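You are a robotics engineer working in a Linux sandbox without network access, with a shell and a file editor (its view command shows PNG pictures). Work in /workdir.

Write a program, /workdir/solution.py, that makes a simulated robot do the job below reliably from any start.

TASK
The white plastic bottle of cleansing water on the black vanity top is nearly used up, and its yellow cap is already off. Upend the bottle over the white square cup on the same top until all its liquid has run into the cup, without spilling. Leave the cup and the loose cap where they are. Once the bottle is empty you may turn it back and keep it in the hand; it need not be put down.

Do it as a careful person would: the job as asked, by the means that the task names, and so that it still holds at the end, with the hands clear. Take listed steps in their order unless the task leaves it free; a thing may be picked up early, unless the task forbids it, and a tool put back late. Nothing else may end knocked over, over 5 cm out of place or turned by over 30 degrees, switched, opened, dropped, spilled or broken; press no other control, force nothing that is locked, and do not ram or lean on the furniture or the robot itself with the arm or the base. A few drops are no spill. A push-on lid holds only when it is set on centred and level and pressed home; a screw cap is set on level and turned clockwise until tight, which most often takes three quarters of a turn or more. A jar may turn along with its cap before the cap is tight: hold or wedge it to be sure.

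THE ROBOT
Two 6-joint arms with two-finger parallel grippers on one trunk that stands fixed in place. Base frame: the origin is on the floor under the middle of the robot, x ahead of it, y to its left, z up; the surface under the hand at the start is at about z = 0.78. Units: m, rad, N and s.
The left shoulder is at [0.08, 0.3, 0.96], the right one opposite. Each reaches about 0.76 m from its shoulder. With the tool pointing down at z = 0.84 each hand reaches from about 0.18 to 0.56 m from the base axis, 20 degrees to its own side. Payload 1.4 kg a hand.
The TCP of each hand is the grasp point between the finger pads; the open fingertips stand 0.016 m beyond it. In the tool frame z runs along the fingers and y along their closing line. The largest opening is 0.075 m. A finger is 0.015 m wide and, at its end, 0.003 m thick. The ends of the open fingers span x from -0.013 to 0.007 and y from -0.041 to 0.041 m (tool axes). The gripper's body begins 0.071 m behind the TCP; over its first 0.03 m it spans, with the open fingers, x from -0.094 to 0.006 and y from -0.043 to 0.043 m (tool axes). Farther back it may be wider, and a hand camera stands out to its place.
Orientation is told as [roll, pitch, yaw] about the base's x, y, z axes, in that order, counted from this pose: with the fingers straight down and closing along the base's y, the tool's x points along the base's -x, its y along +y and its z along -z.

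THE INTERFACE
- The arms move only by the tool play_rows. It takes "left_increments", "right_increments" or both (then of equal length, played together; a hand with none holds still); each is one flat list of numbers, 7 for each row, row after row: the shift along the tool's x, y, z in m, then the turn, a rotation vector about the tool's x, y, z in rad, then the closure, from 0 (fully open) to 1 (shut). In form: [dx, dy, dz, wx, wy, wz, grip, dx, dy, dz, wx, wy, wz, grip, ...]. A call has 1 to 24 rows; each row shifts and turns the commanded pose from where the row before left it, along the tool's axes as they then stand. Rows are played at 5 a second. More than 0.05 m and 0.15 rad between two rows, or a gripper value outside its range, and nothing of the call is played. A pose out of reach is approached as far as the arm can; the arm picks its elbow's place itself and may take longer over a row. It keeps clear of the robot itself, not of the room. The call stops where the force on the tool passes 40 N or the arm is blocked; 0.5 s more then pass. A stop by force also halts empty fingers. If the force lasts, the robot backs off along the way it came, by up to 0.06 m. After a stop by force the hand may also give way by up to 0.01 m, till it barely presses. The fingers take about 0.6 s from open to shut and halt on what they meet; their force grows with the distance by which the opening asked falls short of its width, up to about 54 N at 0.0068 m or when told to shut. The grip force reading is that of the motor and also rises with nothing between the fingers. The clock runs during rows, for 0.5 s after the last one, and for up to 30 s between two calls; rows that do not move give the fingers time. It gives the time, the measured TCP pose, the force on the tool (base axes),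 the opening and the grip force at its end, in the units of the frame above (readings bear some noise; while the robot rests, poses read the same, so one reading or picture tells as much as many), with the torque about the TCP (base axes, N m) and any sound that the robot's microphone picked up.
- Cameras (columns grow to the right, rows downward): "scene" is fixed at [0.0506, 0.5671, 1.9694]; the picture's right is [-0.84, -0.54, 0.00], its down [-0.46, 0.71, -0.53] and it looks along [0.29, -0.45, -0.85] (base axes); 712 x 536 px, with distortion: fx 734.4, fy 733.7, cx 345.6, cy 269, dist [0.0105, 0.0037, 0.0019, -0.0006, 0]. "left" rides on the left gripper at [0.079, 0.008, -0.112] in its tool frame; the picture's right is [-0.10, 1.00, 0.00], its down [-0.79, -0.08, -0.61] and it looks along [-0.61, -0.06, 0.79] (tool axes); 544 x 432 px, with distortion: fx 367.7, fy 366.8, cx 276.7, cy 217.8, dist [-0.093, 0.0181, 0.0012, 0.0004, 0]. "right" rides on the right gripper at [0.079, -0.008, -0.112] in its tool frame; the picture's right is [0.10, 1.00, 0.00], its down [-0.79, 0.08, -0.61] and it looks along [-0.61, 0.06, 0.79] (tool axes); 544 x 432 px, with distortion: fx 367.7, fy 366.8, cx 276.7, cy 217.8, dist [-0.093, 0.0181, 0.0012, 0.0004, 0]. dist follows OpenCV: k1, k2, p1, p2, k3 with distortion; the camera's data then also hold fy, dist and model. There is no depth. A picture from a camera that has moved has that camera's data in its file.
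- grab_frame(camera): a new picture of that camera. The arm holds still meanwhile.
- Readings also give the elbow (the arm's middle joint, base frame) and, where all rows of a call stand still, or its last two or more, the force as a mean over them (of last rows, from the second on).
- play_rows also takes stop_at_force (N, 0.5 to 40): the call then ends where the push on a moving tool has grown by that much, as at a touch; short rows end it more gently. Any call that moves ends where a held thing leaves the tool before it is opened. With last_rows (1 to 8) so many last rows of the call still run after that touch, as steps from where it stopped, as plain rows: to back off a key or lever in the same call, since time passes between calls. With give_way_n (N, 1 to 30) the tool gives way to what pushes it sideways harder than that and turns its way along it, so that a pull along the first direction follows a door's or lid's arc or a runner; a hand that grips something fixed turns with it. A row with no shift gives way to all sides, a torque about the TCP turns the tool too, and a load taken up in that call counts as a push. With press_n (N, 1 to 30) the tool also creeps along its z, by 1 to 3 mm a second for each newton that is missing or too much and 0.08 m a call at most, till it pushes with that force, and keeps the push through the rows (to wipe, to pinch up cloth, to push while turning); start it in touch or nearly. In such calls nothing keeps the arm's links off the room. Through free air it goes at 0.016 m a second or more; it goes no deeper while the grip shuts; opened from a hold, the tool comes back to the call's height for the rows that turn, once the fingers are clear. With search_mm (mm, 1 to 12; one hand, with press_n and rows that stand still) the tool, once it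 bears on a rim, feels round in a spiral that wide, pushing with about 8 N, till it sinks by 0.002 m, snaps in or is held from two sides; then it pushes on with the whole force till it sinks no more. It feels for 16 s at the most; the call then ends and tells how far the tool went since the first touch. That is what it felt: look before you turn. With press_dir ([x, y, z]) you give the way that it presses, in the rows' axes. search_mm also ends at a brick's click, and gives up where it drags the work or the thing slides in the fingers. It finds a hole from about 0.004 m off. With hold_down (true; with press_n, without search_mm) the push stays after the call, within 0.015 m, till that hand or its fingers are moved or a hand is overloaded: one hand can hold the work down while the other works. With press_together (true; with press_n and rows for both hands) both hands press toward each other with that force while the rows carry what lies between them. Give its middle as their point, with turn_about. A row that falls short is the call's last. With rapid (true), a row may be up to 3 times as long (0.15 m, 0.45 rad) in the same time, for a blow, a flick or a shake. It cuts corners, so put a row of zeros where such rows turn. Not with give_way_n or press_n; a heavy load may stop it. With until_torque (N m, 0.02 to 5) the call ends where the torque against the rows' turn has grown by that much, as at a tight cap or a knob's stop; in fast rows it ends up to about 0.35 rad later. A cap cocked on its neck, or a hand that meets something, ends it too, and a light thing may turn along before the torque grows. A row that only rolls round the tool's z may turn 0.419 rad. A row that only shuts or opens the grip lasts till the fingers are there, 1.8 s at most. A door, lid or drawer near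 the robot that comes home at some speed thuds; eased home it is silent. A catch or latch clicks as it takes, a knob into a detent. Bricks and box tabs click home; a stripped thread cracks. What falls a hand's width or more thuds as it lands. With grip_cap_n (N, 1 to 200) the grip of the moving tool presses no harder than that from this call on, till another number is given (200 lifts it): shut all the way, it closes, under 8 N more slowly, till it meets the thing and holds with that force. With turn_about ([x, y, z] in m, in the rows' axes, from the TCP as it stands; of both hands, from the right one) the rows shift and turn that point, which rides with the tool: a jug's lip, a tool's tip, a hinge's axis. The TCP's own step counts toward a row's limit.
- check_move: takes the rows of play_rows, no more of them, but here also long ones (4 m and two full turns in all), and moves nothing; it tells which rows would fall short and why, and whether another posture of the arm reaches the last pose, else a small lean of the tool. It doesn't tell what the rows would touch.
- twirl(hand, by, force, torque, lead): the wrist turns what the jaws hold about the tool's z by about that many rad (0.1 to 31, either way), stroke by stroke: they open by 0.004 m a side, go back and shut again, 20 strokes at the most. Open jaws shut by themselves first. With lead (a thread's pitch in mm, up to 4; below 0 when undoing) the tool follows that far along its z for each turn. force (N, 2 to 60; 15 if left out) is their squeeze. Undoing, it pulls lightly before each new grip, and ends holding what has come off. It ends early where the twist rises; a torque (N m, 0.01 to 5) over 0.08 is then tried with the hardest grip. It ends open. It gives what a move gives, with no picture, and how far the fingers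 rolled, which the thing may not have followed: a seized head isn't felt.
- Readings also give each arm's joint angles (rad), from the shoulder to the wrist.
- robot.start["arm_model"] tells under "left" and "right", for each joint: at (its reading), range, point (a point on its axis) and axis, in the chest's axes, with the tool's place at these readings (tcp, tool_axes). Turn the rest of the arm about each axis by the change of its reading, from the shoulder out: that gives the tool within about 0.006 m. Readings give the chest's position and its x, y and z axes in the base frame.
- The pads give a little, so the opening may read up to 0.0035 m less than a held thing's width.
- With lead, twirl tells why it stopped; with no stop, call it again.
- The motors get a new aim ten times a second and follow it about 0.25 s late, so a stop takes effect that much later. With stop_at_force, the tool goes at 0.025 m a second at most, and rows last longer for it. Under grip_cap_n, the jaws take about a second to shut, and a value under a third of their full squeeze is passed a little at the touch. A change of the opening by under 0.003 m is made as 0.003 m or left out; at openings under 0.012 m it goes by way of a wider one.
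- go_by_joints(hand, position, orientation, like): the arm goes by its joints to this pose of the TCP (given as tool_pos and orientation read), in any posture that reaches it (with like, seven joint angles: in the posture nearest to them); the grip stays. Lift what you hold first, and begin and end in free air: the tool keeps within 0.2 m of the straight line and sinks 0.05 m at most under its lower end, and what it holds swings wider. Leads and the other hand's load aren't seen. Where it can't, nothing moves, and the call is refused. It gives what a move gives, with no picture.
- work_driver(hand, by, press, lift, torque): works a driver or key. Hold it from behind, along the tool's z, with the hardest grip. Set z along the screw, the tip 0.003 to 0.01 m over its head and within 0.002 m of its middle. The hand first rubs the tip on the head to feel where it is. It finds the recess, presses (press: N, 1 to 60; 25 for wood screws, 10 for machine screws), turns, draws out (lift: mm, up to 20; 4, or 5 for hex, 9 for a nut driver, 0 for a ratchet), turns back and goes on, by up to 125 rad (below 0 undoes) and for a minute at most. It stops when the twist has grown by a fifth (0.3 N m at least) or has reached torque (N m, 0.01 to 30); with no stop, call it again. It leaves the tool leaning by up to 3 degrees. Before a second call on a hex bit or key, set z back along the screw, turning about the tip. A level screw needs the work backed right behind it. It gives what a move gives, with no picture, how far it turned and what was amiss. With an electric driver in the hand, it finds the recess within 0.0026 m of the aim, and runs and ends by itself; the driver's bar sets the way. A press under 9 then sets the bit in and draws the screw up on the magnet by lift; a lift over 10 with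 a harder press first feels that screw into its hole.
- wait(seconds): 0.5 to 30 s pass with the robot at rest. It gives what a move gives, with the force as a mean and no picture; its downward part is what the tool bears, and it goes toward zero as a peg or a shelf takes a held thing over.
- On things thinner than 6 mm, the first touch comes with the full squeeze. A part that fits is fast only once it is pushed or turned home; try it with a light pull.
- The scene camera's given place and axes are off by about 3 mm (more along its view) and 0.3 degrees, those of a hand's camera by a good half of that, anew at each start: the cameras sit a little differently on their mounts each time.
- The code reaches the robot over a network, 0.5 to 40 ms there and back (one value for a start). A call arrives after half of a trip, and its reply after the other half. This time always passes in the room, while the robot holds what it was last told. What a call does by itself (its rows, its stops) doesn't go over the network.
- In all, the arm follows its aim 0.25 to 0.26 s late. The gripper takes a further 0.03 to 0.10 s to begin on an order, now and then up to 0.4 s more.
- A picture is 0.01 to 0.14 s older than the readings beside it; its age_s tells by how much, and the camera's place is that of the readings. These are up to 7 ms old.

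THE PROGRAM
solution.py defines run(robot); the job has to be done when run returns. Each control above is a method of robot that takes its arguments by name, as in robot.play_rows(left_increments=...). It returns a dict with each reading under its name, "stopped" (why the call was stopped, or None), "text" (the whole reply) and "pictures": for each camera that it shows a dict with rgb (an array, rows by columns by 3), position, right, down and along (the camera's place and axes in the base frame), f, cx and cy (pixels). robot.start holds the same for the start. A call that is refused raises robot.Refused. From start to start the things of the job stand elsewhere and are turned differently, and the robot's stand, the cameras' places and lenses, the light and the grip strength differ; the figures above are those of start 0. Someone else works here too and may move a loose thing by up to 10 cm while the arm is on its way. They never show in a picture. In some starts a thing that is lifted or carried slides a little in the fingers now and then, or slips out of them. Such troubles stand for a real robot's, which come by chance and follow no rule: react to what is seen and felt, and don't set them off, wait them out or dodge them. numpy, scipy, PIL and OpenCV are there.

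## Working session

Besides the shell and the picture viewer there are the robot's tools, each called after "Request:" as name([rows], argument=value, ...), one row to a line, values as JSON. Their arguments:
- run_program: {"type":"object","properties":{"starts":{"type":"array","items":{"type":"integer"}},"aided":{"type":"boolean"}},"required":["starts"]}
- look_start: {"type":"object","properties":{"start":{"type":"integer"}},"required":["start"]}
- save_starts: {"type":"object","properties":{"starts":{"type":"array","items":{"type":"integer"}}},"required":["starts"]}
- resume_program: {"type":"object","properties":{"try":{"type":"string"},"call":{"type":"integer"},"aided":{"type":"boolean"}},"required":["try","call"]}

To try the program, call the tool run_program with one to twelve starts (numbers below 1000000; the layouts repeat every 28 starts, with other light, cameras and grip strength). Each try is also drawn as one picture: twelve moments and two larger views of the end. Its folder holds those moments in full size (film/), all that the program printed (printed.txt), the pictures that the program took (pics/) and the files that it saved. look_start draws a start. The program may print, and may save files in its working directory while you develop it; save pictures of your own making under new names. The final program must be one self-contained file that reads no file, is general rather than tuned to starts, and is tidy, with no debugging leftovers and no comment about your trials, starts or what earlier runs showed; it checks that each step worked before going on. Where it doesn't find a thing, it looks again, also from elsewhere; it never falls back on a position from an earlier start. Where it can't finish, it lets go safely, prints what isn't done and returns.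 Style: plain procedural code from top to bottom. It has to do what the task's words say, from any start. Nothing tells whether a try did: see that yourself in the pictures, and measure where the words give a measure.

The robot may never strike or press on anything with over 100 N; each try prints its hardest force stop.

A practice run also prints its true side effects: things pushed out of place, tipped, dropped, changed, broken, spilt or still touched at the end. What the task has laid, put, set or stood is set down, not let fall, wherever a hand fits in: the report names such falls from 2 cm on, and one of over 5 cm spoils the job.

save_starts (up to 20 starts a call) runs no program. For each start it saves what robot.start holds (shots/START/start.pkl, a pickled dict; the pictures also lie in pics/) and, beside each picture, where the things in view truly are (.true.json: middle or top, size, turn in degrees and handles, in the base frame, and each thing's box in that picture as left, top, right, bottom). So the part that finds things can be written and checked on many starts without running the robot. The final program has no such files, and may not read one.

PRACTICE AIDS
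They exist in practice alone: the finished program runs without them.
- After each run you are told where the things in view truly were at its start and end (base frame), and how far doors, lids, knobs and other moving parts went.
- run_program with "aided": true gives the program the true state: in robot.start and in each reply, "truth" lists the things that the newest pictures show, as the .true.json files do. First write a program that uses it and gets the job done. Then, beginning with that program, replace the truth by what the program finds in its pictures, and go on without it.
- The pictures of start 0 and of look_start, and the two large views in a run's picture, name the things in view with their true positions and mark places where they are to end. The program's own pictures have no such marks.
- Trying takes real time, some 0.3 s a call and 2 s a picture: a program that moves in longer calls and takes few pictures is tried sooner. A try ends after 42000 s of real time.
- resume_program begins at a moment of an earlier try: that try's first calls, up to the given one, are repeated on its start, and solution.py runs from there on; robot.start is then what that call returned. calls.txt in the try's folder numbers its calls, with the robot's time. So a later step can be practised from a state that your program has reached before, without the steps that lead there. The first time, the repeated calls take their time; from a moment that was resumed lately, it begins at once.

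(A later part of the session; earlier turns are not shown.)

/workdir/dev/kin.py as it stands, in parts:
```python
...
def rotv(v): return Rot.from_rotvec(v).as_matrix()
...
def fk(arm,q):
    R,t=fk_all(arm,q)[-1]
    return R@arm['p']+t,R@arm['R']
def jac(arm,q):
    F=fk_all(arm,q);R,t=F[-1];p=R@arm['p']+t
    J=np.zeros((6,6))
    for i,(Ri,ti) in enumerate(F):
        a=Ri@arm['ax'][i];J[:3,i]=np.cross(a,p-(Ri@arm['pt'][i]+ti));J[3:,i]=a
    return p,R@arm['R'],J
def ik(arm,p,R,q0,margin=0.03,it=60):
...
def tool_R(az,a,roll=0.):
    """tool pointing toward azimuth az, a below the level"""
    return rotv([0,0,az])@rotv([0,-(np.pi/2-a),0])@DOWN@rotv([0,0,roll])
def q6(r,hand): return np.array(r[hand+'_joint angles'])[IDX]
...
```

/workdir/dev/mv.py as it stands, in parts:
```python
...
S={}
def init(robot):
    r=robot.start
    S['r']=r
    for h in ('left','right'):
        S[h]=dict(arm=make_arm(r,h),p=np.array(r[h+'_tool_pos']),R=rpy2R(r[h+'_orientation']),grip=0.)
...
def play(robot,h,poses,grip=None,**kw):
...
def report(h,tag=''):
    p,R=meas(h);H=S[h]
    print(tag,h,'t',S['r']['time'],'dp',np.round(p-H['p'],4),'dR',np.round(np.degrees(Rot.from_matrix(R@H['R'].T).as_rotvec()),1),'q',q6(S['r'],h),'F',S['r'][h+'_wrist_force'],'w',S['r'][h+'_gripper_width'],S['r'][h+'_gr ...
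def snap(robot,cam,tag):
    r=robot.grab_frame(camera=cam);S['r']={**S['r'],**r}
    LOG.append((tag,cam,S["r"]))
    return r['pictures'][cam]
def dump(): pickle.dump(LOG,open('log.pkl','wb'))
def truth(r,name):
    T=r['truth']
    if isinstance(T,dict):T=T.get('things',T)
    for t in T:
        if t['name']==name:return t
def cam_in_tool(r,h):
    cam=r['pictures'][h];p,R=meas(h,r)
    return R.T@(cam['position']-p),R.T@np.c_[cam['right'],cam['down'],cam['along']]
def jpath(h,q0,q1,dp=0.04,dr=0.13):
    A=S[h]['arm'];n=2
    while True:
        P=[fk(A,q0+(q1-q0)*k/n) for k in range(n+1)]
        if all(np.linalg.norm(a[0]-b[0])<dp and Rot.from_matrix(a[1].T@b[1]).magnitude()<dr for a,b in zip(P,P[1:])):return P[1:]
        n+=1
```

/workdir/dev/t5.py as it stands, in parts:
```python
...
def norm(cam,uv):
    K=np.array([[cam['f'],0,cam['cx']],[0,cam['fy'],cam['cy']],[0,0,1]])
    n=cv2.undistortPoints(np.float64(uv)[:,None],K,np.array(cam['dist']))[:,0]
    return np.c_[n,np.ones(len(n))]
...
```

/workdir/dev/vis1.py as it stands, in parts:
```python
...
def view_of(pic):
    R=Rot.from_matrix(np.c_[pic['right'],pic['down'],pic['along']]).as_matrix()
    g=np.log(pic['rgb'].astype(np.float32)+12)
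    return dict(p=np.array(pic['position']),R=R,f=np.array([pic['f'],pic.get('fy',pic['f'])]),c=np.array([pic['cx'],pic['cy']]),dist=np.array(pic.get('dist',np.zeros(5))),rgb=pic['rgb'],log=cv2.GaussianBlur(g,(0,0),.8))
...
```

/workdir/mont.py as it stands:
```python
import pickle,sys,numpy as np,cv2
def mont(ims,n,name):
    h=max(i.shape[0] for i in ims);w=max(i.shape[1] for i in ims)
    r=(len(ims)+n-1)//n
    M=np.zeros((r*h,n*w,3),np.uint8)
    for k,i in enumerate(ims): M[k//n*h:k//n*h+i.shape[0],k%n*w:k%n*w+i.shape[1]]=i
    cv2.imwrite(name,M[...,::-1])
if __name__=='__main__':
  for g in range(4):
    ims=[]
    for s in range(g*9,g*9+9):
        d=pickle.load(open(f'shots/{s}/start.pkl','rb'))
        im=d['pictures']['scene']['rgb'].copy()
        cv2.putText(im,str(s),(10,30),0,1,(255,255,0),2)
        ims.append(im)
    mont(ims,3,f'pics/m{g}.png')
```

View /workdir/pics/z.png

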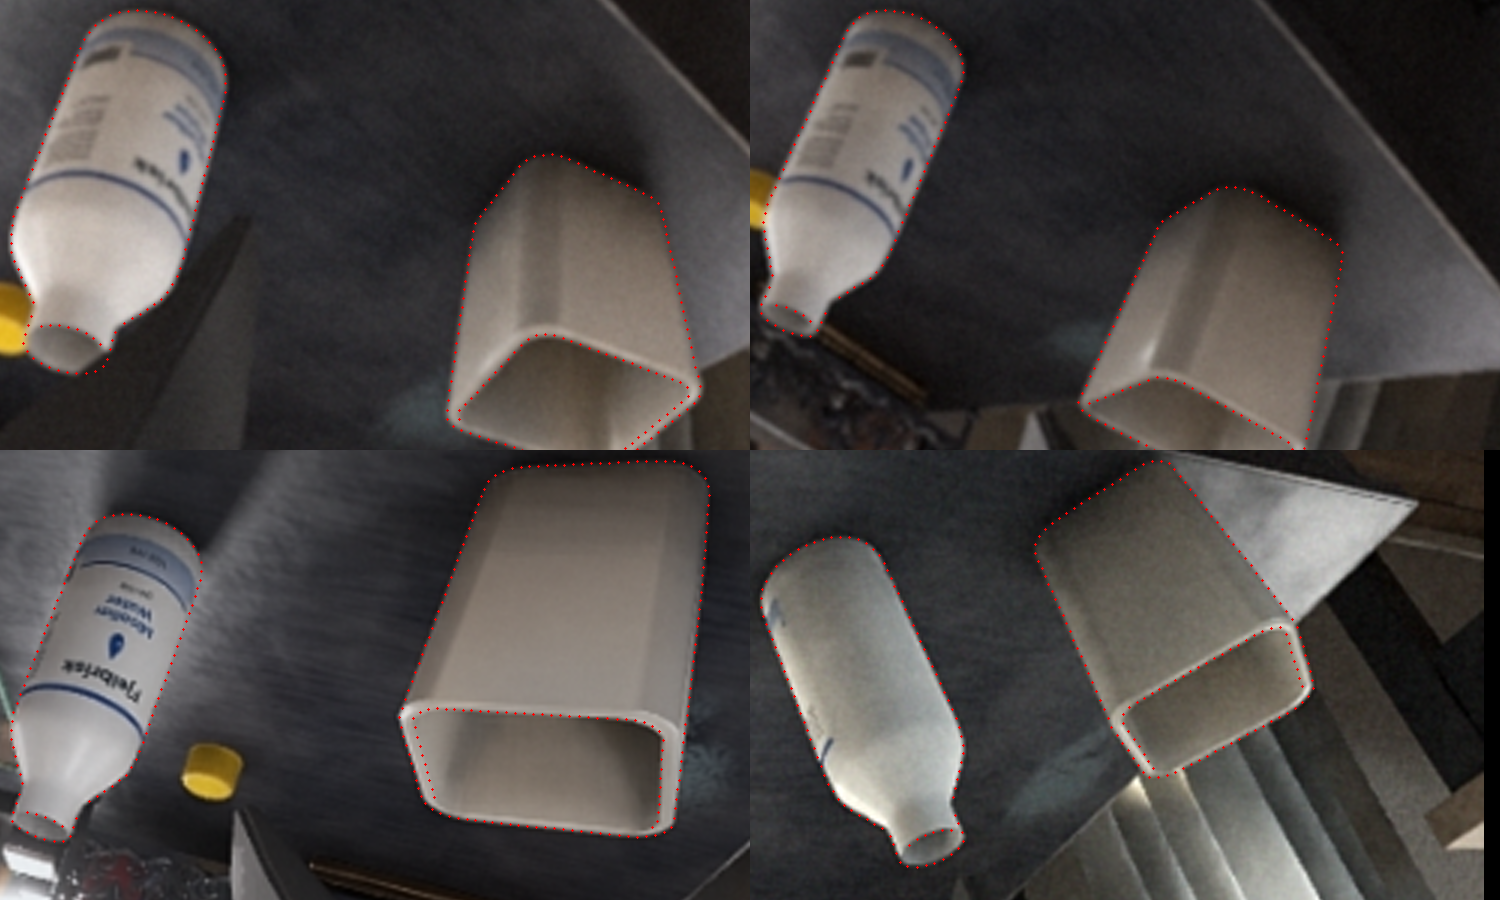

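```bash
cd /workdir/dev; sed -i "s/g=np.log(pic\['rgb'\].astype(np.float32)+12)/g=(pic['rgb'].astype(np.float32)+5)**.75\/20/" vis1.py; python3 t8.py | tail -2
cat > t9.py <<'E'
import pickle
from kin import *
np.set_printoptions(precision=1,suppress=True,linewidth=170)
out=pickle.load(open('sfm.pkl','rb'));PN=pickle.load(open('pnp2.pkl','rb'))
for key,(A,V,M) in out.items():
    P=[p for p in PN if p[0]==key]
    def model(x,v):
        p0,R0,J=jac(A,v['q'])
        dq=x[:6]-x[19:25]*J[2]/.4
        p,R=fk(A,v['q']+dq)
        qq=v['q']+dq*[1,1,1,0,0,0];p1,_=fk(A,qq)
        p=p+x[18]*(p1-p)
        return p+x[12:15]+R@(v['cp']+x[6:9]),rotv(x[15:18])@R@rotv(x[9:12])@v['cR'],p+x[12:15]-p0
    def res(x,sg,raw=False):
        o=[]
        for v,(k,p,R,J,rs) in zip(V,P):
            a,b,_=model(x,v);d=np.r_[a-p,Rot.from_matrix(b@R.T).as_rotvec()]
            C=np.linalg.inv(J.T@J)*.6**2+np.diag([.0007]*3+[.002]*3)**2
            o.append(d if raw else np.linalg.cholesky(np.linalg.inv(C)).T@d)
        return np.array(o) if raw else np.r_[np.concatenate(o),(x-X0)/sg]
    e=1e-6
    for name,x18,sg in [('joints',0,[.1]*6+[.0015]*3+[.003]*3+[e]*13),('tcpfix',1,[.1]*6+[.0015]*3+[.003]*3+[e]*13),('joints+base',0,[.1]*6+[.0015]*3+[.003]*3+[.03]*3+[e]*10),('joints+tool',0,[.1]*6+[.03]*3+[.003]*3+[e]*13),('all',.5,[.1]*6+[.003]*3+[.003]*3+[.01]*3+[.003]*3+[1]+[.01]*6)]:
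        X0=np.zeros(25);X0[18]=x18;sg=np.array(sg)
        r=least_squares(res,X0,args=(sg,),loss='soft_l1',x_scale=np.minimum(sg,.01));x=r.x
        D=res(x,sg,True)
        print(key,name,'cost %.0f'%r.cost,'dq',np.degrees(x[:6]),'tool',x[6:9]*1e3,'base',x[12:15]*1e3,'k %.2f'%x[18],'mad',np.median(np.abs(D),0)*[1e3,1e3,1e3,57,57,57],'tcp err',np.mean([model(x,v)[2] for v in V],0)*1e3, np.degrees(x[19:25]) if name=='all' else '')
E
python3 t9.py
```

```text
[ 20.34  24.58  86.3   93.34  22.82 111.54  11.31  31.02  28.93  12.34  36.03  34.    12.05   3.87 124.74  91.61   4.44  23.88] 0.18804068818288125
[ 20.24  24.6   85.59  93.1   22.97 111.63  11.31  31.1   29.04  12.27  36.04  34.    12.07   3.89 124.8   91.7    4.65  23.91] 0.1760196586592585
(0, 'right') joints cost 99 dq [ 0.1  0.4 -0.2  2.1  2.5  3.3] tool [-3.4  1.9  4.1] base [ 0. -0.  0.] k 0.00 mad [0.9 1.8 2.  0.2 0.1 0.3] tcp err [-2.8 -7.  -3.5] 
(0, 'right') tcpfix cost 121 dq [-0.3 -1.2  1.5  2.1  2.9  2.9] tool [-2.7 -1.5  5.6] base [ 0. -0. -0.] k 1.00 mad [1.2 2.  1.  0.2 0.3 0.3] tcp err [-3.9 -5.  -1.7] 
(0, 'right') joints+base cost 55 dq [ 0.8 -0.3  0.   2.8  2.5  3.9] tool [ 0.6  2.3 -0.5] base [11.2 -0.3 -4.4] k 0.00 mad [0.4 1.2 0.4 0.2 0.1 0.2] tcp err [ 2.8 -5.5 -5.7] 
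(0, 'right') joints+tool cost 95 dq [ 0.1  0.4 -0.1  2.1  2.5  3.2] tool [-3.7  2.2  4.2] base [ 0. -0.  0.] k 0.00 mad [1.  1.9 2.  0.2 0.1 0.3] tcp err [-3.  -7.3 -3.5] 
(0, 'right') all cost 49 dq [ 0.7 -0.4 -0.1  3.3  2.2  4.1] tool [ 0.7  2.2 -0.9] base [11.8 -0.5 -6.4] k 0.06 mad [0.4 1.2 0.5 0.2 0.1 0.2] tcp err [ 2.6 -5.4 -6.8] [-0.   0.1 -0.2  0.4  0.1  0.5]
(0, 'left') joints cost 395 dq [ 0.7 -3.1  4.8 -6.8 -0.9  0.3] tool [  1.3  -1.4 -10.6] base [-0. -0. -0.] k -0.00 mad [4.1 4.9 2.7 0.2 0.6 0.4] tcp err [-2.3 -7.1  0.6] 
(0, 'left') tcpfix cost 466 dq [ 1.3  0.5 -0.5 -5.1 -0.4  0.9] tool [  0.7   0.4 -11.3] base [-0. -0. -0.] k 1.00 mad [2.3 3.9 3.7 0.3 0.8 0.3] tcp err [-2.6 -8.  -0.7] 
(0, 'left') joints+base cost 65 dq [-0.7  0.1 -0.4 -4.9 -1.4 -0.9] tool [ 0.3 -0.9  0.7] base [-24.7  -1.4   1.5] k -0.00 mad [0.5 0.8 0.8 0.1 0.1 0.1] tcp err [-10.5  -6.7   9.5] 
(0, 'left') joints+tool cost 388 dq [ 0.7 -3.1  4.8 -6.8 -0.9  0.3] tool [  1.4  -1.6 -10.9] base [-0. -0. -0.] k -0.00 mad [4.  4.9 2.6 0.2 0.6 0.4] tcp err [-2.3 -7.2  0.4] 
(0, 'left') all cost 54 dq [-0.6 -0.7 -0.4 -4.6 -1.5 -0.8] tool [ 0.4 -1.   2.2] base [-25.2   0.8   0.1] k -0.21 mad [0.4 0.6 0.5 0.1 0.1 0.1] tcp err [-11.4  -6.1  10.5] [-0.   0.3  0.4 -0.1  0.6 -0.3]
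(25, 'right') joints cost 136 dq [ 0.6 -2.1  2.5 -4.2 -0.4  1.4] tool [ 2.   2.7 -8.7] base [-0.  0.  0.] k 0.00 mad [1.6 1.9 2.2 0.1 0.3 0.2] tcp err [1.2 6.5 2. ] 
(25, 'right') tcpfix cost 146 dq [ 0.7  0.3 -0.7 -3.4 -0.3  1.5] tool [ 0.8  3.7 -6.6] base [-0.  0. -0.] k 1.00 mad [1.8 2.1 1.4 0.1 0.3 0.2] tcp err [0.6 4.1 2.7] 
(25, 'right') joints+base cost 36 dq [-0.2 -0.3 -0.3 -3.1 -0.7  0.8] tool [0.8 0.  0.5] base [-16.2  -1.    0.3] k -0.00 mad [0.6 0.7 0.5 0.1 0.1 0.1] tcp err [-6.6  4.7  7.9] 
(25, 'right') joints+tool cost 130 dq [ 0.6 -2.   2.5 -4.3 -0.4  1.4] tool [ 2.3  2.9 -9.3] base [-0.  0.  0.] k 0.00 mad [1.7 2.2 2.2 0.1 0.3 0.2] tcp err [1.6 6.7 1.6] 
(25, 'right') all cost 27 dq [-0.2 -0.9 -0.4 -3.1 -0.8  0.9] tool [ 0.8 -0.2  1.8] base [-16.2  -1.7   0.8] k -0.09 mad [0.5 0.7 0.3 0.1 0.1 0.1] tcp err [-7.2  4.5  8.9] [ 0.   0.5  0.2  0.5  1.  -0.1]
(25, 'left') joints cost 94 dq [ 0.1 -0.7  1.3 -1.4 -0.8 -0.2] tool [-0.  -0.6 -4.3] base [-0. -0. -0.] k -0.00 mad [1.5 0.9 0.8 0.2 0.1 0.2] tcp err [-1.5 -1.9 -1.1] 
(25, 'left') tcpfix cost 115 dq [ 0.4  0.1  0.1 -1.  -0.5  0.1] tool [ 0.1 -0.6 -4.4] base [-0. -0. -0.] k 1.00 mad [0.9 1.  1.4 0.2 0.2 0.2] tcp err [-1.7 -1.9 -1.1] 
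(25, 'left') joints+base cost 56 dq [-0.6 -0.1  0.3 -1.  -1.1 -0.7] tool [ 0.1 -0.9 -2. ] base [-6.1 -0.9  0.1] k -0.00 mad [0.7 0.9 0.8 0.1 0.1 0.2] tcp err [-3.2 -1.2  0.5] 
(25, 'left') joints+tool cost 91 dq [ 0.1 -0.7  1.3 -1.4 -0.8 -0.2] tool [ 0.  -0.6 -4.5] base [-0. -0. -0.] k -0.00 mad [1.6 0.9 0.8 0.1 0.1 0.2] tcp err [-1.4 -1.9 -1.3] 
(25, 'left') all cost 45 dq [-0.5 -0.6  0.6 -1.2 -1.2 -0.5] tool [ 0.4 -0.7 -2. ] base [-5.6  0.6 -0.5] k -0.34 mad [0.6 0.8 0.5 0.1 0.1 0.2] tcp err [-3.5 -1.8  0.7] [-0.   0.3 -0.1  0.3 -0.  -0.2]
```

```bash
cd /workdir/dev; cat >> mv.py <<'E'
def calibrated(A,dq,t):
    return {**A,'at':A['at']-dq,'pt':A['pt']+t,'p':A['p']+t}
def ik_wrist(T,point,target,w,q0):
    def mk(x):return np.r_[x,w[0]-x[1]-x[2],w[1],w[2]]
    def f(x):
        p,R=fk(T,mk(x));return p+R@point-target
    r=least_squares(f,q0[:3],bounds=([-3,-1.5,.4],[3,2,3]));return mk(r.x),np.linalg.norm(r.fun)
def goq(robot,h,Q,hold=1,**kw):
    P=[]
    for q in Q:
        P+=jpath(h,S[h]['q'],q,**kw);S[h]['q']=q
    return play(robot,h,P+[P[-1]]*hold)
def lineq(h,p,R,n):
    T=S[h]['T'];q=S[h]['q'];p0,R0=fk(T,q);w=Rot.from_matrix(R0.T@R).as_rotvec();Q=[]
    for k in range(1,n+1):
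        q,e=ik(T,p0+(p-p0)*k/n,R0@rotv(w*k/n),q);Q.append(q)
    return Q
def look_pose(h,C,target,cp,cR,row=-.27):
    z=(target-C)/np.linalg.norm(target-C);x=np.cross([0,0,1],z);x/=np.linalg.norm(x);y=np.cross(z,x)
    R=np.c_[x,y,z]@rotv([row,0,0])@cR.T
    return C-R@cp,R
E
cat > e4.py <<'E'
def run(robot):
    import sys;sys.stdout=open('out.txt','w')
    init(robot)
    b=np.array(truth(robot.start,'micellar water bottle')['centre']);c=np.array(truth(robot.start,'square cup')['centre'])
    CAL=dict(right=([.8,-.3,0,2.8,2.5,3.9],[11.2,-.3,-4.4]),left=([-.7,.1,-.4,-4.9,-1.4,-.9],[-24.7,-1.4,1.5]))
    for h in CAL:
        S[h]['T']=calibrated(S[h]['arm'],np.radians(CAL[h][0]),np.array(CAL[h][1])/1e3);S[h]['q']=q6(robot.start,h)
    try:
        h='right';T=S[h]['T'];a=np.radians(20);H=.078
        s=T['pt'][0];az=np.arctan2(b[1]-s[1],b[0]-s[0]);R=tool_R(az,a);g=np.r_[b[:2],.78+H];u=np.array([np.cos(az),np.sin(az),0])
        cp,cR=cam_in_tool(robot.start,'left')
        p,Rl=look_pose('left',np.array([.40,.33,1.04]),np.r_[c[:2],.9],cp,cR)
        goq(robot,'left',lineq('left',p,Rl,5));report('left')
        goq(robot,h,lineq(h,g-u*.1+[0,0,.08],R,5));report(h);snap(robot,h,'pre')
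        goq(robot,h,lineq(h,g-u*.07+[0,0,.005],R,3),dp=.015);report(h);snap(robot,h,'pre')
        goq(robot,h,lineq(h,g+u*.003+[0,0,.003],R,3),dp=.01);report(h);snap(robot,h,'at')
        play(robot,h,[(S[h]['p'],S[h]['R'])]*6,grip=1.,grip_cap_n=25);report(h);snap(robot,h,'grip')
        print(truth(S['r'],'micellar water bottle'))
        goq(robot,h,lineq(h,g+[0,0,.06],R,3),dp=.015);report(h);snap(robot,h,'lift')
        t=truth(S['r'],'micellar water bottle');print(t,fk(T,q6(S['r'],h))[0])
        axis=np.array([-np.cos(a),0,-np.sin(a)]);mouth=axis*(.125-H)
        th=np.pi/2+np.radians(60)-np.radians(2.5);q5=np.pi/2-np.radians(82)-np.radians(2.5)
        def at(q5,q6v,tg):
            pt=mouth
            for _ in range(2):
                q,e=ik_wrist(T,pt,tg,[th,q5,q6v],S[h]['q'])
                p,R=fk(T,q);d=R.T@[0,0,-1.];d=d-axis*(d@axis);pt=mouth+.011*d/np.linalg.norm(d)
            return q,np.degrees(np.arccos((R@axis)[2])),R
        best=None
        for q5v in (np.pi/2-np.radians(82+2.5),np.pi/2+np.radians(82-2.5)):
            q,tl,R=at(q5v,0,np.r_[c[:2],.95])
            if R[1,2]>0:q5=q5v
        sg=1 if at(q5,1.,np.r_[c[:2],.95])[1]>at(q5,-1.,np.r_[c[:2],.95])[1] else -1
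        q,tl,R=at(q5,-sg*.6,np.r_[c[:2]-[.02,.02],1.03]);print(q,tl)
        Q=lineq(h,*fk(T,q),12);print(np.round(Q[-1],2))
        goq(robot,h,Q,dp=.025,dr=.08);report(h);snap(robot,'left','ready')
        for q6v in np.arange(-.3,2.04,.11):
            q,tl,R=at(q5,sg*q6v,np.r_[c[:2],.872+.075])
            goq(robot,h,[q],dr=.03,hold=1);report(h,f'tilt {tl:.0f}')
            snap(robot,'left',f'{tl:.0f}')
            print(truth(S['r'],'micellar water bottle'),truth(S['r'],'square cup'))
            if tl>70:
                robot.wait(seconds=2);snap(robot,'left',f'{tl:.0f}w')
        snap(robot,h,'inv');snap(robot,'scene','inv')
        for q6v in np.arange(2.0,-.6,-.4):
            q,tl,R=at(q5,sg*q6v,np.r_[c[:2],.872+.09+max(0,-q6v)*.1])
            goq(robot,h,[q],dr=.1,hold=0)
    finally: dump();sys.stdout.flush()
E
cat kin.py mv.py e4.py > ../solution.py
```

```text
(no output)
```

Request:
run_program(starts=[0], aided=true)

```text
start 0: the program ran to its end; ended at 113 s after 103 calls; force stops 0; side effects: spilled 9 ml or g; something was spilt; picture: runs/006_start0/film.png
truly, at the start (base frame, m): micellar water bottle middle [0.531, -0.07, 0.846], turned -112.0 degrees; square cup middle [0.473, 0.081, 0.826], turned -72.0 degrees; wide vanity drawer middle [0.522, -0.307, 0.682], slid to 0.024 (shut 0.0, open 0.281); blush palette lid middle [0.454, -0.225, 0.662], turned to -0.0 degrees (shut 0.0, open 130.0); contour palette lid middle [0.463, -0.375, 0.662], turned to -0.0 degrees (shut 0.0, open 130.0); glass plate middle [0.607, -0.459, 0.782], turned -88.0 degrees; top vanity drawer middle [0.542, 0.032, 0.653], slid to 0.0 (shut 0.0, open 0.281); lid middle [0.69, -0.04, 0.789], turned -90.0 degrees; foundation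 cap middle [0.792, 0.158, 0.911], turned -90.0 degrees; foundation bottle middle [0.792, 0.158, 0.862], turned -90.0 degrees; mirror colour key middle [0.797, -0.42, 0.789], slid to -0.0 (shut 0.0, open 0.002); wedge perfume bottle middle [0.817, -0.232, 0.822], turned -90.0 degrees; cuticle oil cap middle [0.816, -0.191, 0.864], turned -90.0 degrees; cuticle oil bottle middle [0.816, -0.191, 0.834], turned -90.0 degrees; concealer tube cap middle [0.796, 0.106, 0.913], turned -90.0 degrees; serum cap middle [0.79, -0.089, 0.906], turned -90.0 degrees
truly, at the end (base frame, m): micellar water bottle middle [0.426, 0.075, 0.959], turned -42.0 degrees; square cup middle [0.473, 0.081, 0.826], turned -72.0 degrees; lid middle [0.69, -0.04, 0.789], turned -90.0 degrees; top vanity drawer middle [0.542, 0.032, 0.653], slid to 0.0 (shut 0.0, open 0.281); eye pencil middle [0.798, 0.056, 1.026], turned -90.0 degrees; concealer tube cap middle [0.796, 0.106, 0.913], turned -90.0 degrees; foundation cap middle [0.792, 0.158, 0.911], turned -90.0 degrees; blush stick cap middle [0.796, 0.027, 0.897], turned -90.0 degrees; eye pencil cap middle [0.798, 0.092, 1.073], turned -90.0 degrees; concealer tube middle [0.796, 0.076, 0.866], turned -90.0 degrees; blush stick middle [0.796, 0.027, 0.856], turned -90.0 degrees; foundation bottle middle [0.792, 0.158, 0.862], turned -90.0 degrees; night cream cap middle [0.794, -0.039, 0.891], turned -90.0 degrees; brow pencil middle [0.816, 0.005, 1.021], turned -90.0 degrees; pencil tub middle [0.825, 0.029, 1.007], turned -90.0 degrees; cosmetics rack middle [0.827, 0.042, 1.025], turned -90.0 degrees
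truly, parts that move: wide vanity drawer slides from 0 (shut) to 281 (open) mm: 24 at the start, 24 to 24 on the way, 24 at the end; blush palette lid turns from 0 (shut) to 130 (open) degrees: -0 at the start, -0 to -0 on the way, -0 at the end; contour palette lid turns from 0 (shut) to 130 (open) degrees: -0 at the start, -0 to -0 on the way, -0 at the end; top vanity drawer slides from 0 (shut) to 281 (open) mm: 0 at the start, 0 to 0 on the way, 0 at the end; mirror colour key slides from 0 (shut) to 2 (open) mm: -0 at the start, -0 to -0 on the way, -0 at the end; lash case lid turns from 0 (shut) to 100 (open) degrees: -0 at the start, -0 to -0 on the way, -0 at the end
```

```bash
cd /workdir; sed -E "s/'size': \[[^]]*\], //g; s/'name': //g; s/\{'square cup.*//; s/'foot_top_z'//; s/ F \[.*\] w/ w/" runs/006_start0/out.txt | cut -c1-170 | awk 'NR<14 || (NR%4<2)'; python3 -c "
import pickle,cv2,numpy as np
from mont import mont
L=pickle.load(open('runs/006_start0/log.pkl','rb'))
ims=[]
for t,c,r in L:
    if c=='left' and t!='ready' and float(t.strip('w'))>72:
        im=np.ascontiguousarray(r['pictures'][c]['rgb'][:280,170:370][::-1,::-1]);cv2.putText(im,t,(5,20),0,.6,(255,255,0),2);ims.append(im)
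mont(ims,8,'pics/z.png')
"
```

```text
 left t 2.8 dp [0.     0.0021 0.0011] dR [ 0.5 -0.1  0.7] q [ 0.077  0.361  1.36   1.229  0.969 -1.002] w 0.0749 0.0
 right t 6.5 dp [0.0011 0.001  0.0033] dR [ 0.4 -0.2 -0.1] q [ 0.452 -0.047  2.529 -0.613  1.529 -0.063] w 0.0749 0.1
 right t 8.4 dp [-0.0035 -0.001  -0.0005] dR [ 0.2  0.3 -0.1] q [ 0.452  0.333  2.532 -0.988  1.529 -0.063] w 0.0749 0.1
 right t 10.9 dp [-0.0002 -0.0007  0.0041] dR [ 0.7 -0.7 -0.2] q [ 0.449  0.522  2.21  -0.871  1.527 -0.063] w 0.0749 0.2
 right t 14.1 dp [ 0.0002 -0.0008  0.0017] dR [ 0.2 -0.2 -0.1] q [ 0.449  0.525  2.203 -0.859  1.527 -0.066] w 0.0444 24.7
{'micellar water bottle', 'centre': [0.532, -0.072, 0.847], 'yaw': -111.0, 'tilt': 2, : [0.78, 0.914]}
 right t 16.0 dp [-0.0031 -0.0016 -0.0122] dR [-0.6  1.5 -0.1] q [ 0.45   0.37   2.169 -0.635  1.527 -0.066] w 0.0444 25.2
{'micellar water bottle', 'centre': [0.525, -0.075, 0.889], 'yaw': -111.0, 'tilt': 3, : [0.821, 0.957]} [ 0.52789637 -0.07169746  0.90591114]
[ 0.46671843  0.75391334  1.18639096  0.63405635  0.09599311 -0.6       ] 31.244851157664662
[ 0.47  0.75  1.19  0.63  0.1  -0.6 ]
 right t 22.1 dp [ 0.0027 -0.0017  0.0003] dR [-0.5 -0.8 -0.9] q [ 0.463  0.738  1.208  0.6    0.113 -0.581] w 0.0444 25.0
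tilt 47 right t 24.9 dp [ 0.0033 -0.0019  0.001 ] dR [-0.3 -1.2 -0.7] q [ 0.475  0.963  1.119  0.494  0.112 -0.318] w 0.0444 24.8
{'micellar water bottle', 'centre': [0.421, 0.071, 0.911], 'yaw': -47.0, 'tilt': 47, : [0.841, 0.981]} 
tilt 59 right t 27.9 dp [ 0.0027 -0.0002 -0.0038] dR [-0.5 -0.8 -0.7] q [ 0.475  0.981  1.103  0.492  0.112 -0.087] w 0.0444 25.3
{'micellar water bottle', 'centre': [0.415, 0.071, 0.917], 'yaw': -58.0, 'tilt': 59, : [0.854, 0.98]} 
tilt 70 right t 31.0 dp [ 0.0009 -0.0008 -0.0019] dR [-0.5 -0.4 -0.4] q [0.475 0.983 1.086 0.52  0.108 0.122] w 0.0444 24.6
{'micellar water bottle', 'centre': [0.409, 0.07, 0.932], 'yaw': -69.0, 'tilt': 71, : [0.879, 0.985]} 
tilt 82 right t 39.2 dp [ 0.0004  0.     -0.0027] dR [-0.4 -0.2 -0.3] q [0.475 0.991 1.073 0.518 0.106 0.353] w 0.0444 24.6
{'micellar water bottle', 'centre': [0.407, 0.072, 0.945], 'yaw': -81.0, 'tilt': 84, : [0.904, 0.986]} 
tilt 94 right t 47.3 dp [ 0.0021  0.001  -0.0018] dR [-0.2 -0.3 -0.2] q [0.473 1.011 1.035 0.534 0.103 0.572] w 0.0444 24.7
{'micellar water bottle', 'centre': [0.41, 0.075, 0.959], 'yaw': -90.0, 'tilt': 95, : [0.92, 0.998]} 
tilt 106 right t 55.4 dp [0.0009 0.0009 0.0044] dR [ 0.  -0.9 -0.1] q [0.471 1.012 1.007 0.569 0.101 0.771] w 0.0444 24.9
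{'micellar water bottle', 'centre': [0.413, 0.078, 0.977], 'yaw': -98.0, 'tilt': 106, : [0.928, 1.027]} 
tilt 117 right t 63.5 dp [-0.0003  0.0009 -0.0028] dR [-0.3  0.1 -0.1] q [0.471 1.023 1.021 0.541 0.101 1.012] w 0.0444 24.6
{'micellar water bottle', 'centre': [0.419, 0.082, 0.981], 'yaw': -105.0, 'tilt': 118, : [0.922, 1.04]} 
tilt 128 right t 71.7 dp [-0.0002  0.0019 -0.0012] dR [-0.2 -0.1  0.1] q [0.469 1.03  1.004 0.55  0.101 1.229] w 0.0444 24.5
{'micellar water bottle', 'centre': [0.427, 0.088, 0.992], 'yaw': -109.0, 'tilt': 129, : [0.927, 1.056]} 
tilt 138 right t 79.8 dp [ 0.0005  0.0023 -0.0049] dR [-0.5  0.6 -0.1] q [0.466 1.033 1.023 0.515 0.101 1.477] w 0.0444 24.7
{'micellar water bottle', 'centre': [0.438, 0.092, 0.995], 'yaw': -112.0, 'tilt': 140, : [0.928, 1.062]} 
tilt 147 right t 88.0 dp [-0.0012  0.0024 -0.0008] dR [-0.  -0.5  0.3] q [0.464 1.026 1.019 0.545 0.099 1.656] w 0.0444 25.2
{'micellar water bottle', 'centre': [0.447, 0.095, 1.004], 'yaw': -113.0, 'tilt': 147, : [0.932, 1.075]} 
tilt 152 right t 96.1 dp [-0.0009  0.0019  0.0001] dR [-0.2 -0.2  0.4] q [0.459 1.012 1.042 0.555 0.099 1.864] w 0.0444 24.8
{'micellar water bottle', 'centre': [0.457, 0.097, 1.007], 'yaw': -114.0, 'tilt': 152, : [0.932, 1.081]} 
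```

View /workdir/pics/z.png

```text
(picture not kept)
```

```bash
cd /workdir/dev; python3 - <<'E'
s=open('e4.py').read()
i=s.index("        th=np.pi/2+np.radians(60)")
j=s.index("    finally:")
new='''        ring=np.array([[np.cos(t),np.sin(t)] for t in np.arange(12)*np.pi/6]);ex=np.array([0,1.,0]);ey=np.cross(axis,ex)
        pts=np.concatenate([axis*(z-H)+r*(ring[:,:1]*ex+ring[:,1:]*ey) for z,r in [(0,.024),(.03,.024),(.06,.024),(.088,.024),(.111,.0115),(.125,.0115)]]+[np.array([[x,sy*y,z] for sy in(1,-1) for x,y,z in [(-.005,.026,.017),(.007,.026,.017),(-.035,.03,-.005),(-.065,.03,-.026),(-.094,.024,-.047),(-.094,.05,-.047),(-.094,.04,-.08)]])])
        def at(w):
            q=np.r_[S[h]['q'][:3],0,w[1],w[2]];q[3]=w[0]-q[1]-q[2]
            for _ in range(3):
                p,R=fk(T,q);ax=R@axis;d=R.T@[0,0,-1.];d=d-axis*(d@axis);pt=mouth+.011*d/np.linalg.norm(d)
                xy=c[:2]-ax[:2]*.014
                W=(pts-pt)@R.T;dd=np.linalg.norm(W[:,:2]+xy-c[:2],axis=1)
                z=np.max(.872+.012-W[:,2]-1.5*np.maximum(0,dd-.055))
                q,e=ik_wrist(T,pt,np.r_[xy,z],w,q)
            return q,np.degrees(np.arccos(ax[2])),z-.872
        th=np.pi/2+np.radians(55)-np.radians(2.5)
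        w0=np.array([np.pi/2+a,np.pi/2,0]);w1=np.array([th,np.pi/2+.6,2.03])
        Q=lineq(h,g+[0,0,.125],R,2);goq(robot,h,Q);Q=[]
        for k in np.linspace(0,1,12):
            q,tl,z=at(w0+(w1-w0)*k);Q.append(q);print(k,q.round(2),tl,z)
        goq(robot,h,Q,dp=.02,dr=.08);report(h);snap(robot,'left','ready');snap(robot,h,'ready')
        for q5 in np.arange(np.pi/2+.5,.08,-.1):
            q,tl,z=at([th,q5,2.03])
            goq(robot,h,[q],dr=.02,hold=0);report(h,f'tilt {tl:.0f} {z:.3f}')
            snap(robot,'left',f'{tl:.0f}')
            print(truth(S['r'],'micellar water bottle'))
        robot.wait(seconds=4);snap(robot,'left','180')
        snap(robot,h,'inv');snap(robot,'scene','inv')
        goq(robot,h,[at([th,q5,2.03])[0] for q5 in np.arange(.2,2.2,.2)]+Q[::-1][:8],dr=.1)
        snap(robot,'left','0')
'''
open('e5.py','w').write(s[:i]+new+s[j:])
E
cat kin.py mv.py e5.py > ../solution.py
```

```text
(no output)
```

Request:
run_program(starts=[0], aided=true)

```text
start 0: the program ran to its end; ended at 71 s after 63 calls; force stops 0; side effects: none; picture: runs/007_start0/film.png
truly, at the start (base frame, m): micellar water bottle middle [0.531, -0.07, 0.846], turned -112.0 degrees; square cup middle [0.473, 0.081, 0.826], turned -72.0 degrees; wide vanity drawer middle [0.522, -0.307, 0.682], slid to 0.024 (shut 0.0, open 0.281); blush palette lid middle [0.454, -0.225, 0.662], turned to -0.0 degrees (shut 0.0, open 130.0); contour palette lid middle [0.463, -0.375, 0.662], turned to -0.0 degrees (shut 0.0, open 130.0); glass plate middle [0.607, -0.459, 0.782], turned -88.0 degrees; top vanity drawer middle [0.542, 0.032, 0.653], slid to 0.0 (shut 0.0, open 0.281); lid middle [0.69, -0.04, 0.789], turned -90.0 degrees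; foundation cap middle [0.792, 0.158, 0.911], turned -90.0 degrees; foundation bottle middle [0.792, 0.158, 0.862], turned -90.0 degrees; mirror colour key middle [0.797, -0.42, 0.789], slid to -0.0 (shut 0.0, open 0.002); wedge perfume bottle middle [0.817, -0.232, 0.822], turned -90.0 degrees; cuticle oil cap middle [0.816, -0.191, 0.864], turned -90.0 degrees; cuticle oil bottle middle [0.816, -0.191, 0.834], turned -90.0 degrees; concealer tube cap middle [0.796, 0.106, 0.913], turned -90.0 degrees; serum cap middle [0.79, -0.089, 0.906], turned -90.0 degrees
truly, at the end (base frame, m): micellar water bottle middle [0.421, 0.113, 0.91], turned -118.0 degrees; square cup middle [0.473, 0.08, 0.826], turned -71.0 degrees; top vanity drawer middle [0.542, 0.032, 0.653], slid to 0.0 (shut 0.0, open 0.281); lid middle [0.69, -0.04, 0.789], turned -90.0 degrees; foundation cap middle [0.792, 0.158, 0.911], turned -90.0 degrees; concealer tube cap middle [0.796, 0.106, 0.913], turned -90.0 degrees; foundation bottle middle [0.792, 0.158, 0.862], turned -90.0 degrees; concealer tube middle [0.796, 0.076, 0.866], turned -90.0 degrees; blush stick cap middle [0.796, 0.027, 0.897], turned -90.0 degrees; eye pencil cap middle [0.798, 0.092, 1.073], turned -90.0 degrees; blush stick middle [0.796, 0.027, 0.856], turned -90.0 degrees; eye pencil middle [0.798, 0.056, 1.026], turned -90.0 degrees; black perfume bottle middle [0.783, 0.112, 1.177], turned -90.0 degrees; night cream cap middle [0.794, -0.039, 0.891], turned -90.0 degrees; night cream jar middle [0.794, -0.039, 0.852], turned -90.0 degrees; stick tub middle [0.817, 0.043, 0.844], turned -90.0 degrees
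truly, parts that move: wide vanity drawer slides from 0 (shut) to 281 (open) mm: 24 at the start, 24 to 24 on the way, 24 at the end; blush palette lid turns from 0 (shut) to 130 (open) degrees: -0 at the start, -0 to -0 on the way, -0 at the end; contour palette lid turns from 0 (shut) to 130 (open) degrees: -0 at the start, -0 to -0 on the way, -0 at the end; top vanity drawer slides from 0 (shut) to 281 (open) mm: 0 at the start, 0 to 0 on the way, 0 at the end; mirror colour key slides from 0 (shut) to 2 (open) mm: -0 at the start, -0 to -0 on the way, -0 at the end; lash case lid turns from 0 (shut) to 100 (open) degrees: -0 at the start, -0 to -0 on the way, -0 at the end; trinket box lid turns from 0 (shut) to 95 (open) degrees: -0 at the start, -0 to -0 on the way, -0 at the end; palette lid turns from 0 (shut) to 130 (open) degrees: -0 at the start, -0 to -0 on the way, -0 at the end
```

```bash
cd /workdir; grep -E "^tilt|^[01]\.|STOP" runs/007_start0/out.txt | sed -E "s/ right t [0-9.]+//; s/ dR \[[^]]*\]//; s/ w 0.*//" | cut -c1-130 | awk 'NR%2==0'; python3 -c "
import pickle,cv2,numpy as np
from mont import mont
L=pickle.load(open('runs/007_start0/log.pkl','rb'))
ims=[]
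for t,c,r in L:
    if c=='left' and t!='ready' and float(t.strip('w'))>80:
        im=np.ascontiguousarray(r['pictures'][c]['rgb'][:240,130:400][::-1,::-1]);cv2.putText(im,t,(5,20),0,.6,(255,255,0),2);ims.append(im)
mont(ims[:18],6,'pics/z.png')
mont([r['pictures'][c]['rgb'] for t,c,r in L if c=='right'][1:],3,'pics/z2.png')
"
```

```text
0.09090909090909091 [ 0.8   0.37  1.84 -0.23  1.63  0.18] 12.112393263949125 0.13694263716146737
0.2727272727272727 [ 0.83  0.4   1.73 -0.06  1.73  0.55] 27.739290048579765 0.12867956880134923
0.4545454545454546 [ 0.86  0.51  1.69 -0.02  1.84  0.92] 40.997518856241776 0.08217705476442838
0.6363636363636364 [0.89 0.59 1.58 0.11 1.95 1.29] 51.96530690872042 0.0628942446742572
0.8181818181818182 [0.91 0.68 1.43 0.28 2.06 1.66] 61.135613034096636 0.05531234104292437
1.0 [0.92 0.77 1.27 0.44 2.17 2.03] 69.38621636016559 0.048028745460668154
tilt 74 0.044 dp [-0.0123 -0.0027 -0.0047] q [0.873 0.707 1.34  0.431 1.916 1.82 ] F [-5.5, -6.3, -2.0]
tilt 81 0.032 dp [-0.0123 -0.0042 -0.0014] q [0.822 0.705 1.332 0.473 1.721 1.826] F [-0.1, 1.8, -1.6]
tilt 88 0.026 dp [-0.011  -0.0054  0.001 ] q [0.768 0.717 1.295 0.531 1.529 1.827] F [-5.4, -4.8, -0.3]
tilt 96 0.021 dp [-0.0094 -0.0048  0.0027] q [0.714 0.745 1.258 0.569 1.337 1.822] F [-2.5, -1.4, -0.1]
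tilt 104 0.015 dp [-0.0095 -0.0048  0.002 ] q [0.661 0.784 1.23  0.599 1.147 1.812] F [-5.1, -3.3, -1.7]
tilt 113 0.020 dp [-0.0076 -0.0028  0.0038] q [0.613 0.838 1.14  0.681 0.955 1.789] F [-7.0, -2.9, -0.6]
tilt 122 0.028 dp [-0.0056 -0.0016  0.0046] q [0.565 0.909 1.025 0.785 0.764 1.738] F [-2.3, -0.1, 0.3]
tilt 131 0.036 dp [-0.005  -0.0001  0.005 ] q [0.529 1.019 0.852 0.949 0.572 1.662] F [0.2, 0.6, 0.1]
tilt 140 0.044 dp [-0.0035  0.0008  0.0058] q [0.499 1.295 0.346 1.365 0.401 1.492] F [-5.2, -1.5, 1.0]
tilt 149 0.052 dp [-0.0137  0.0051 -0.002 ] q [0.492 1.314 0.351 1.438 0.318 1.403] F [-1.1, 0.0, 0.8]
```

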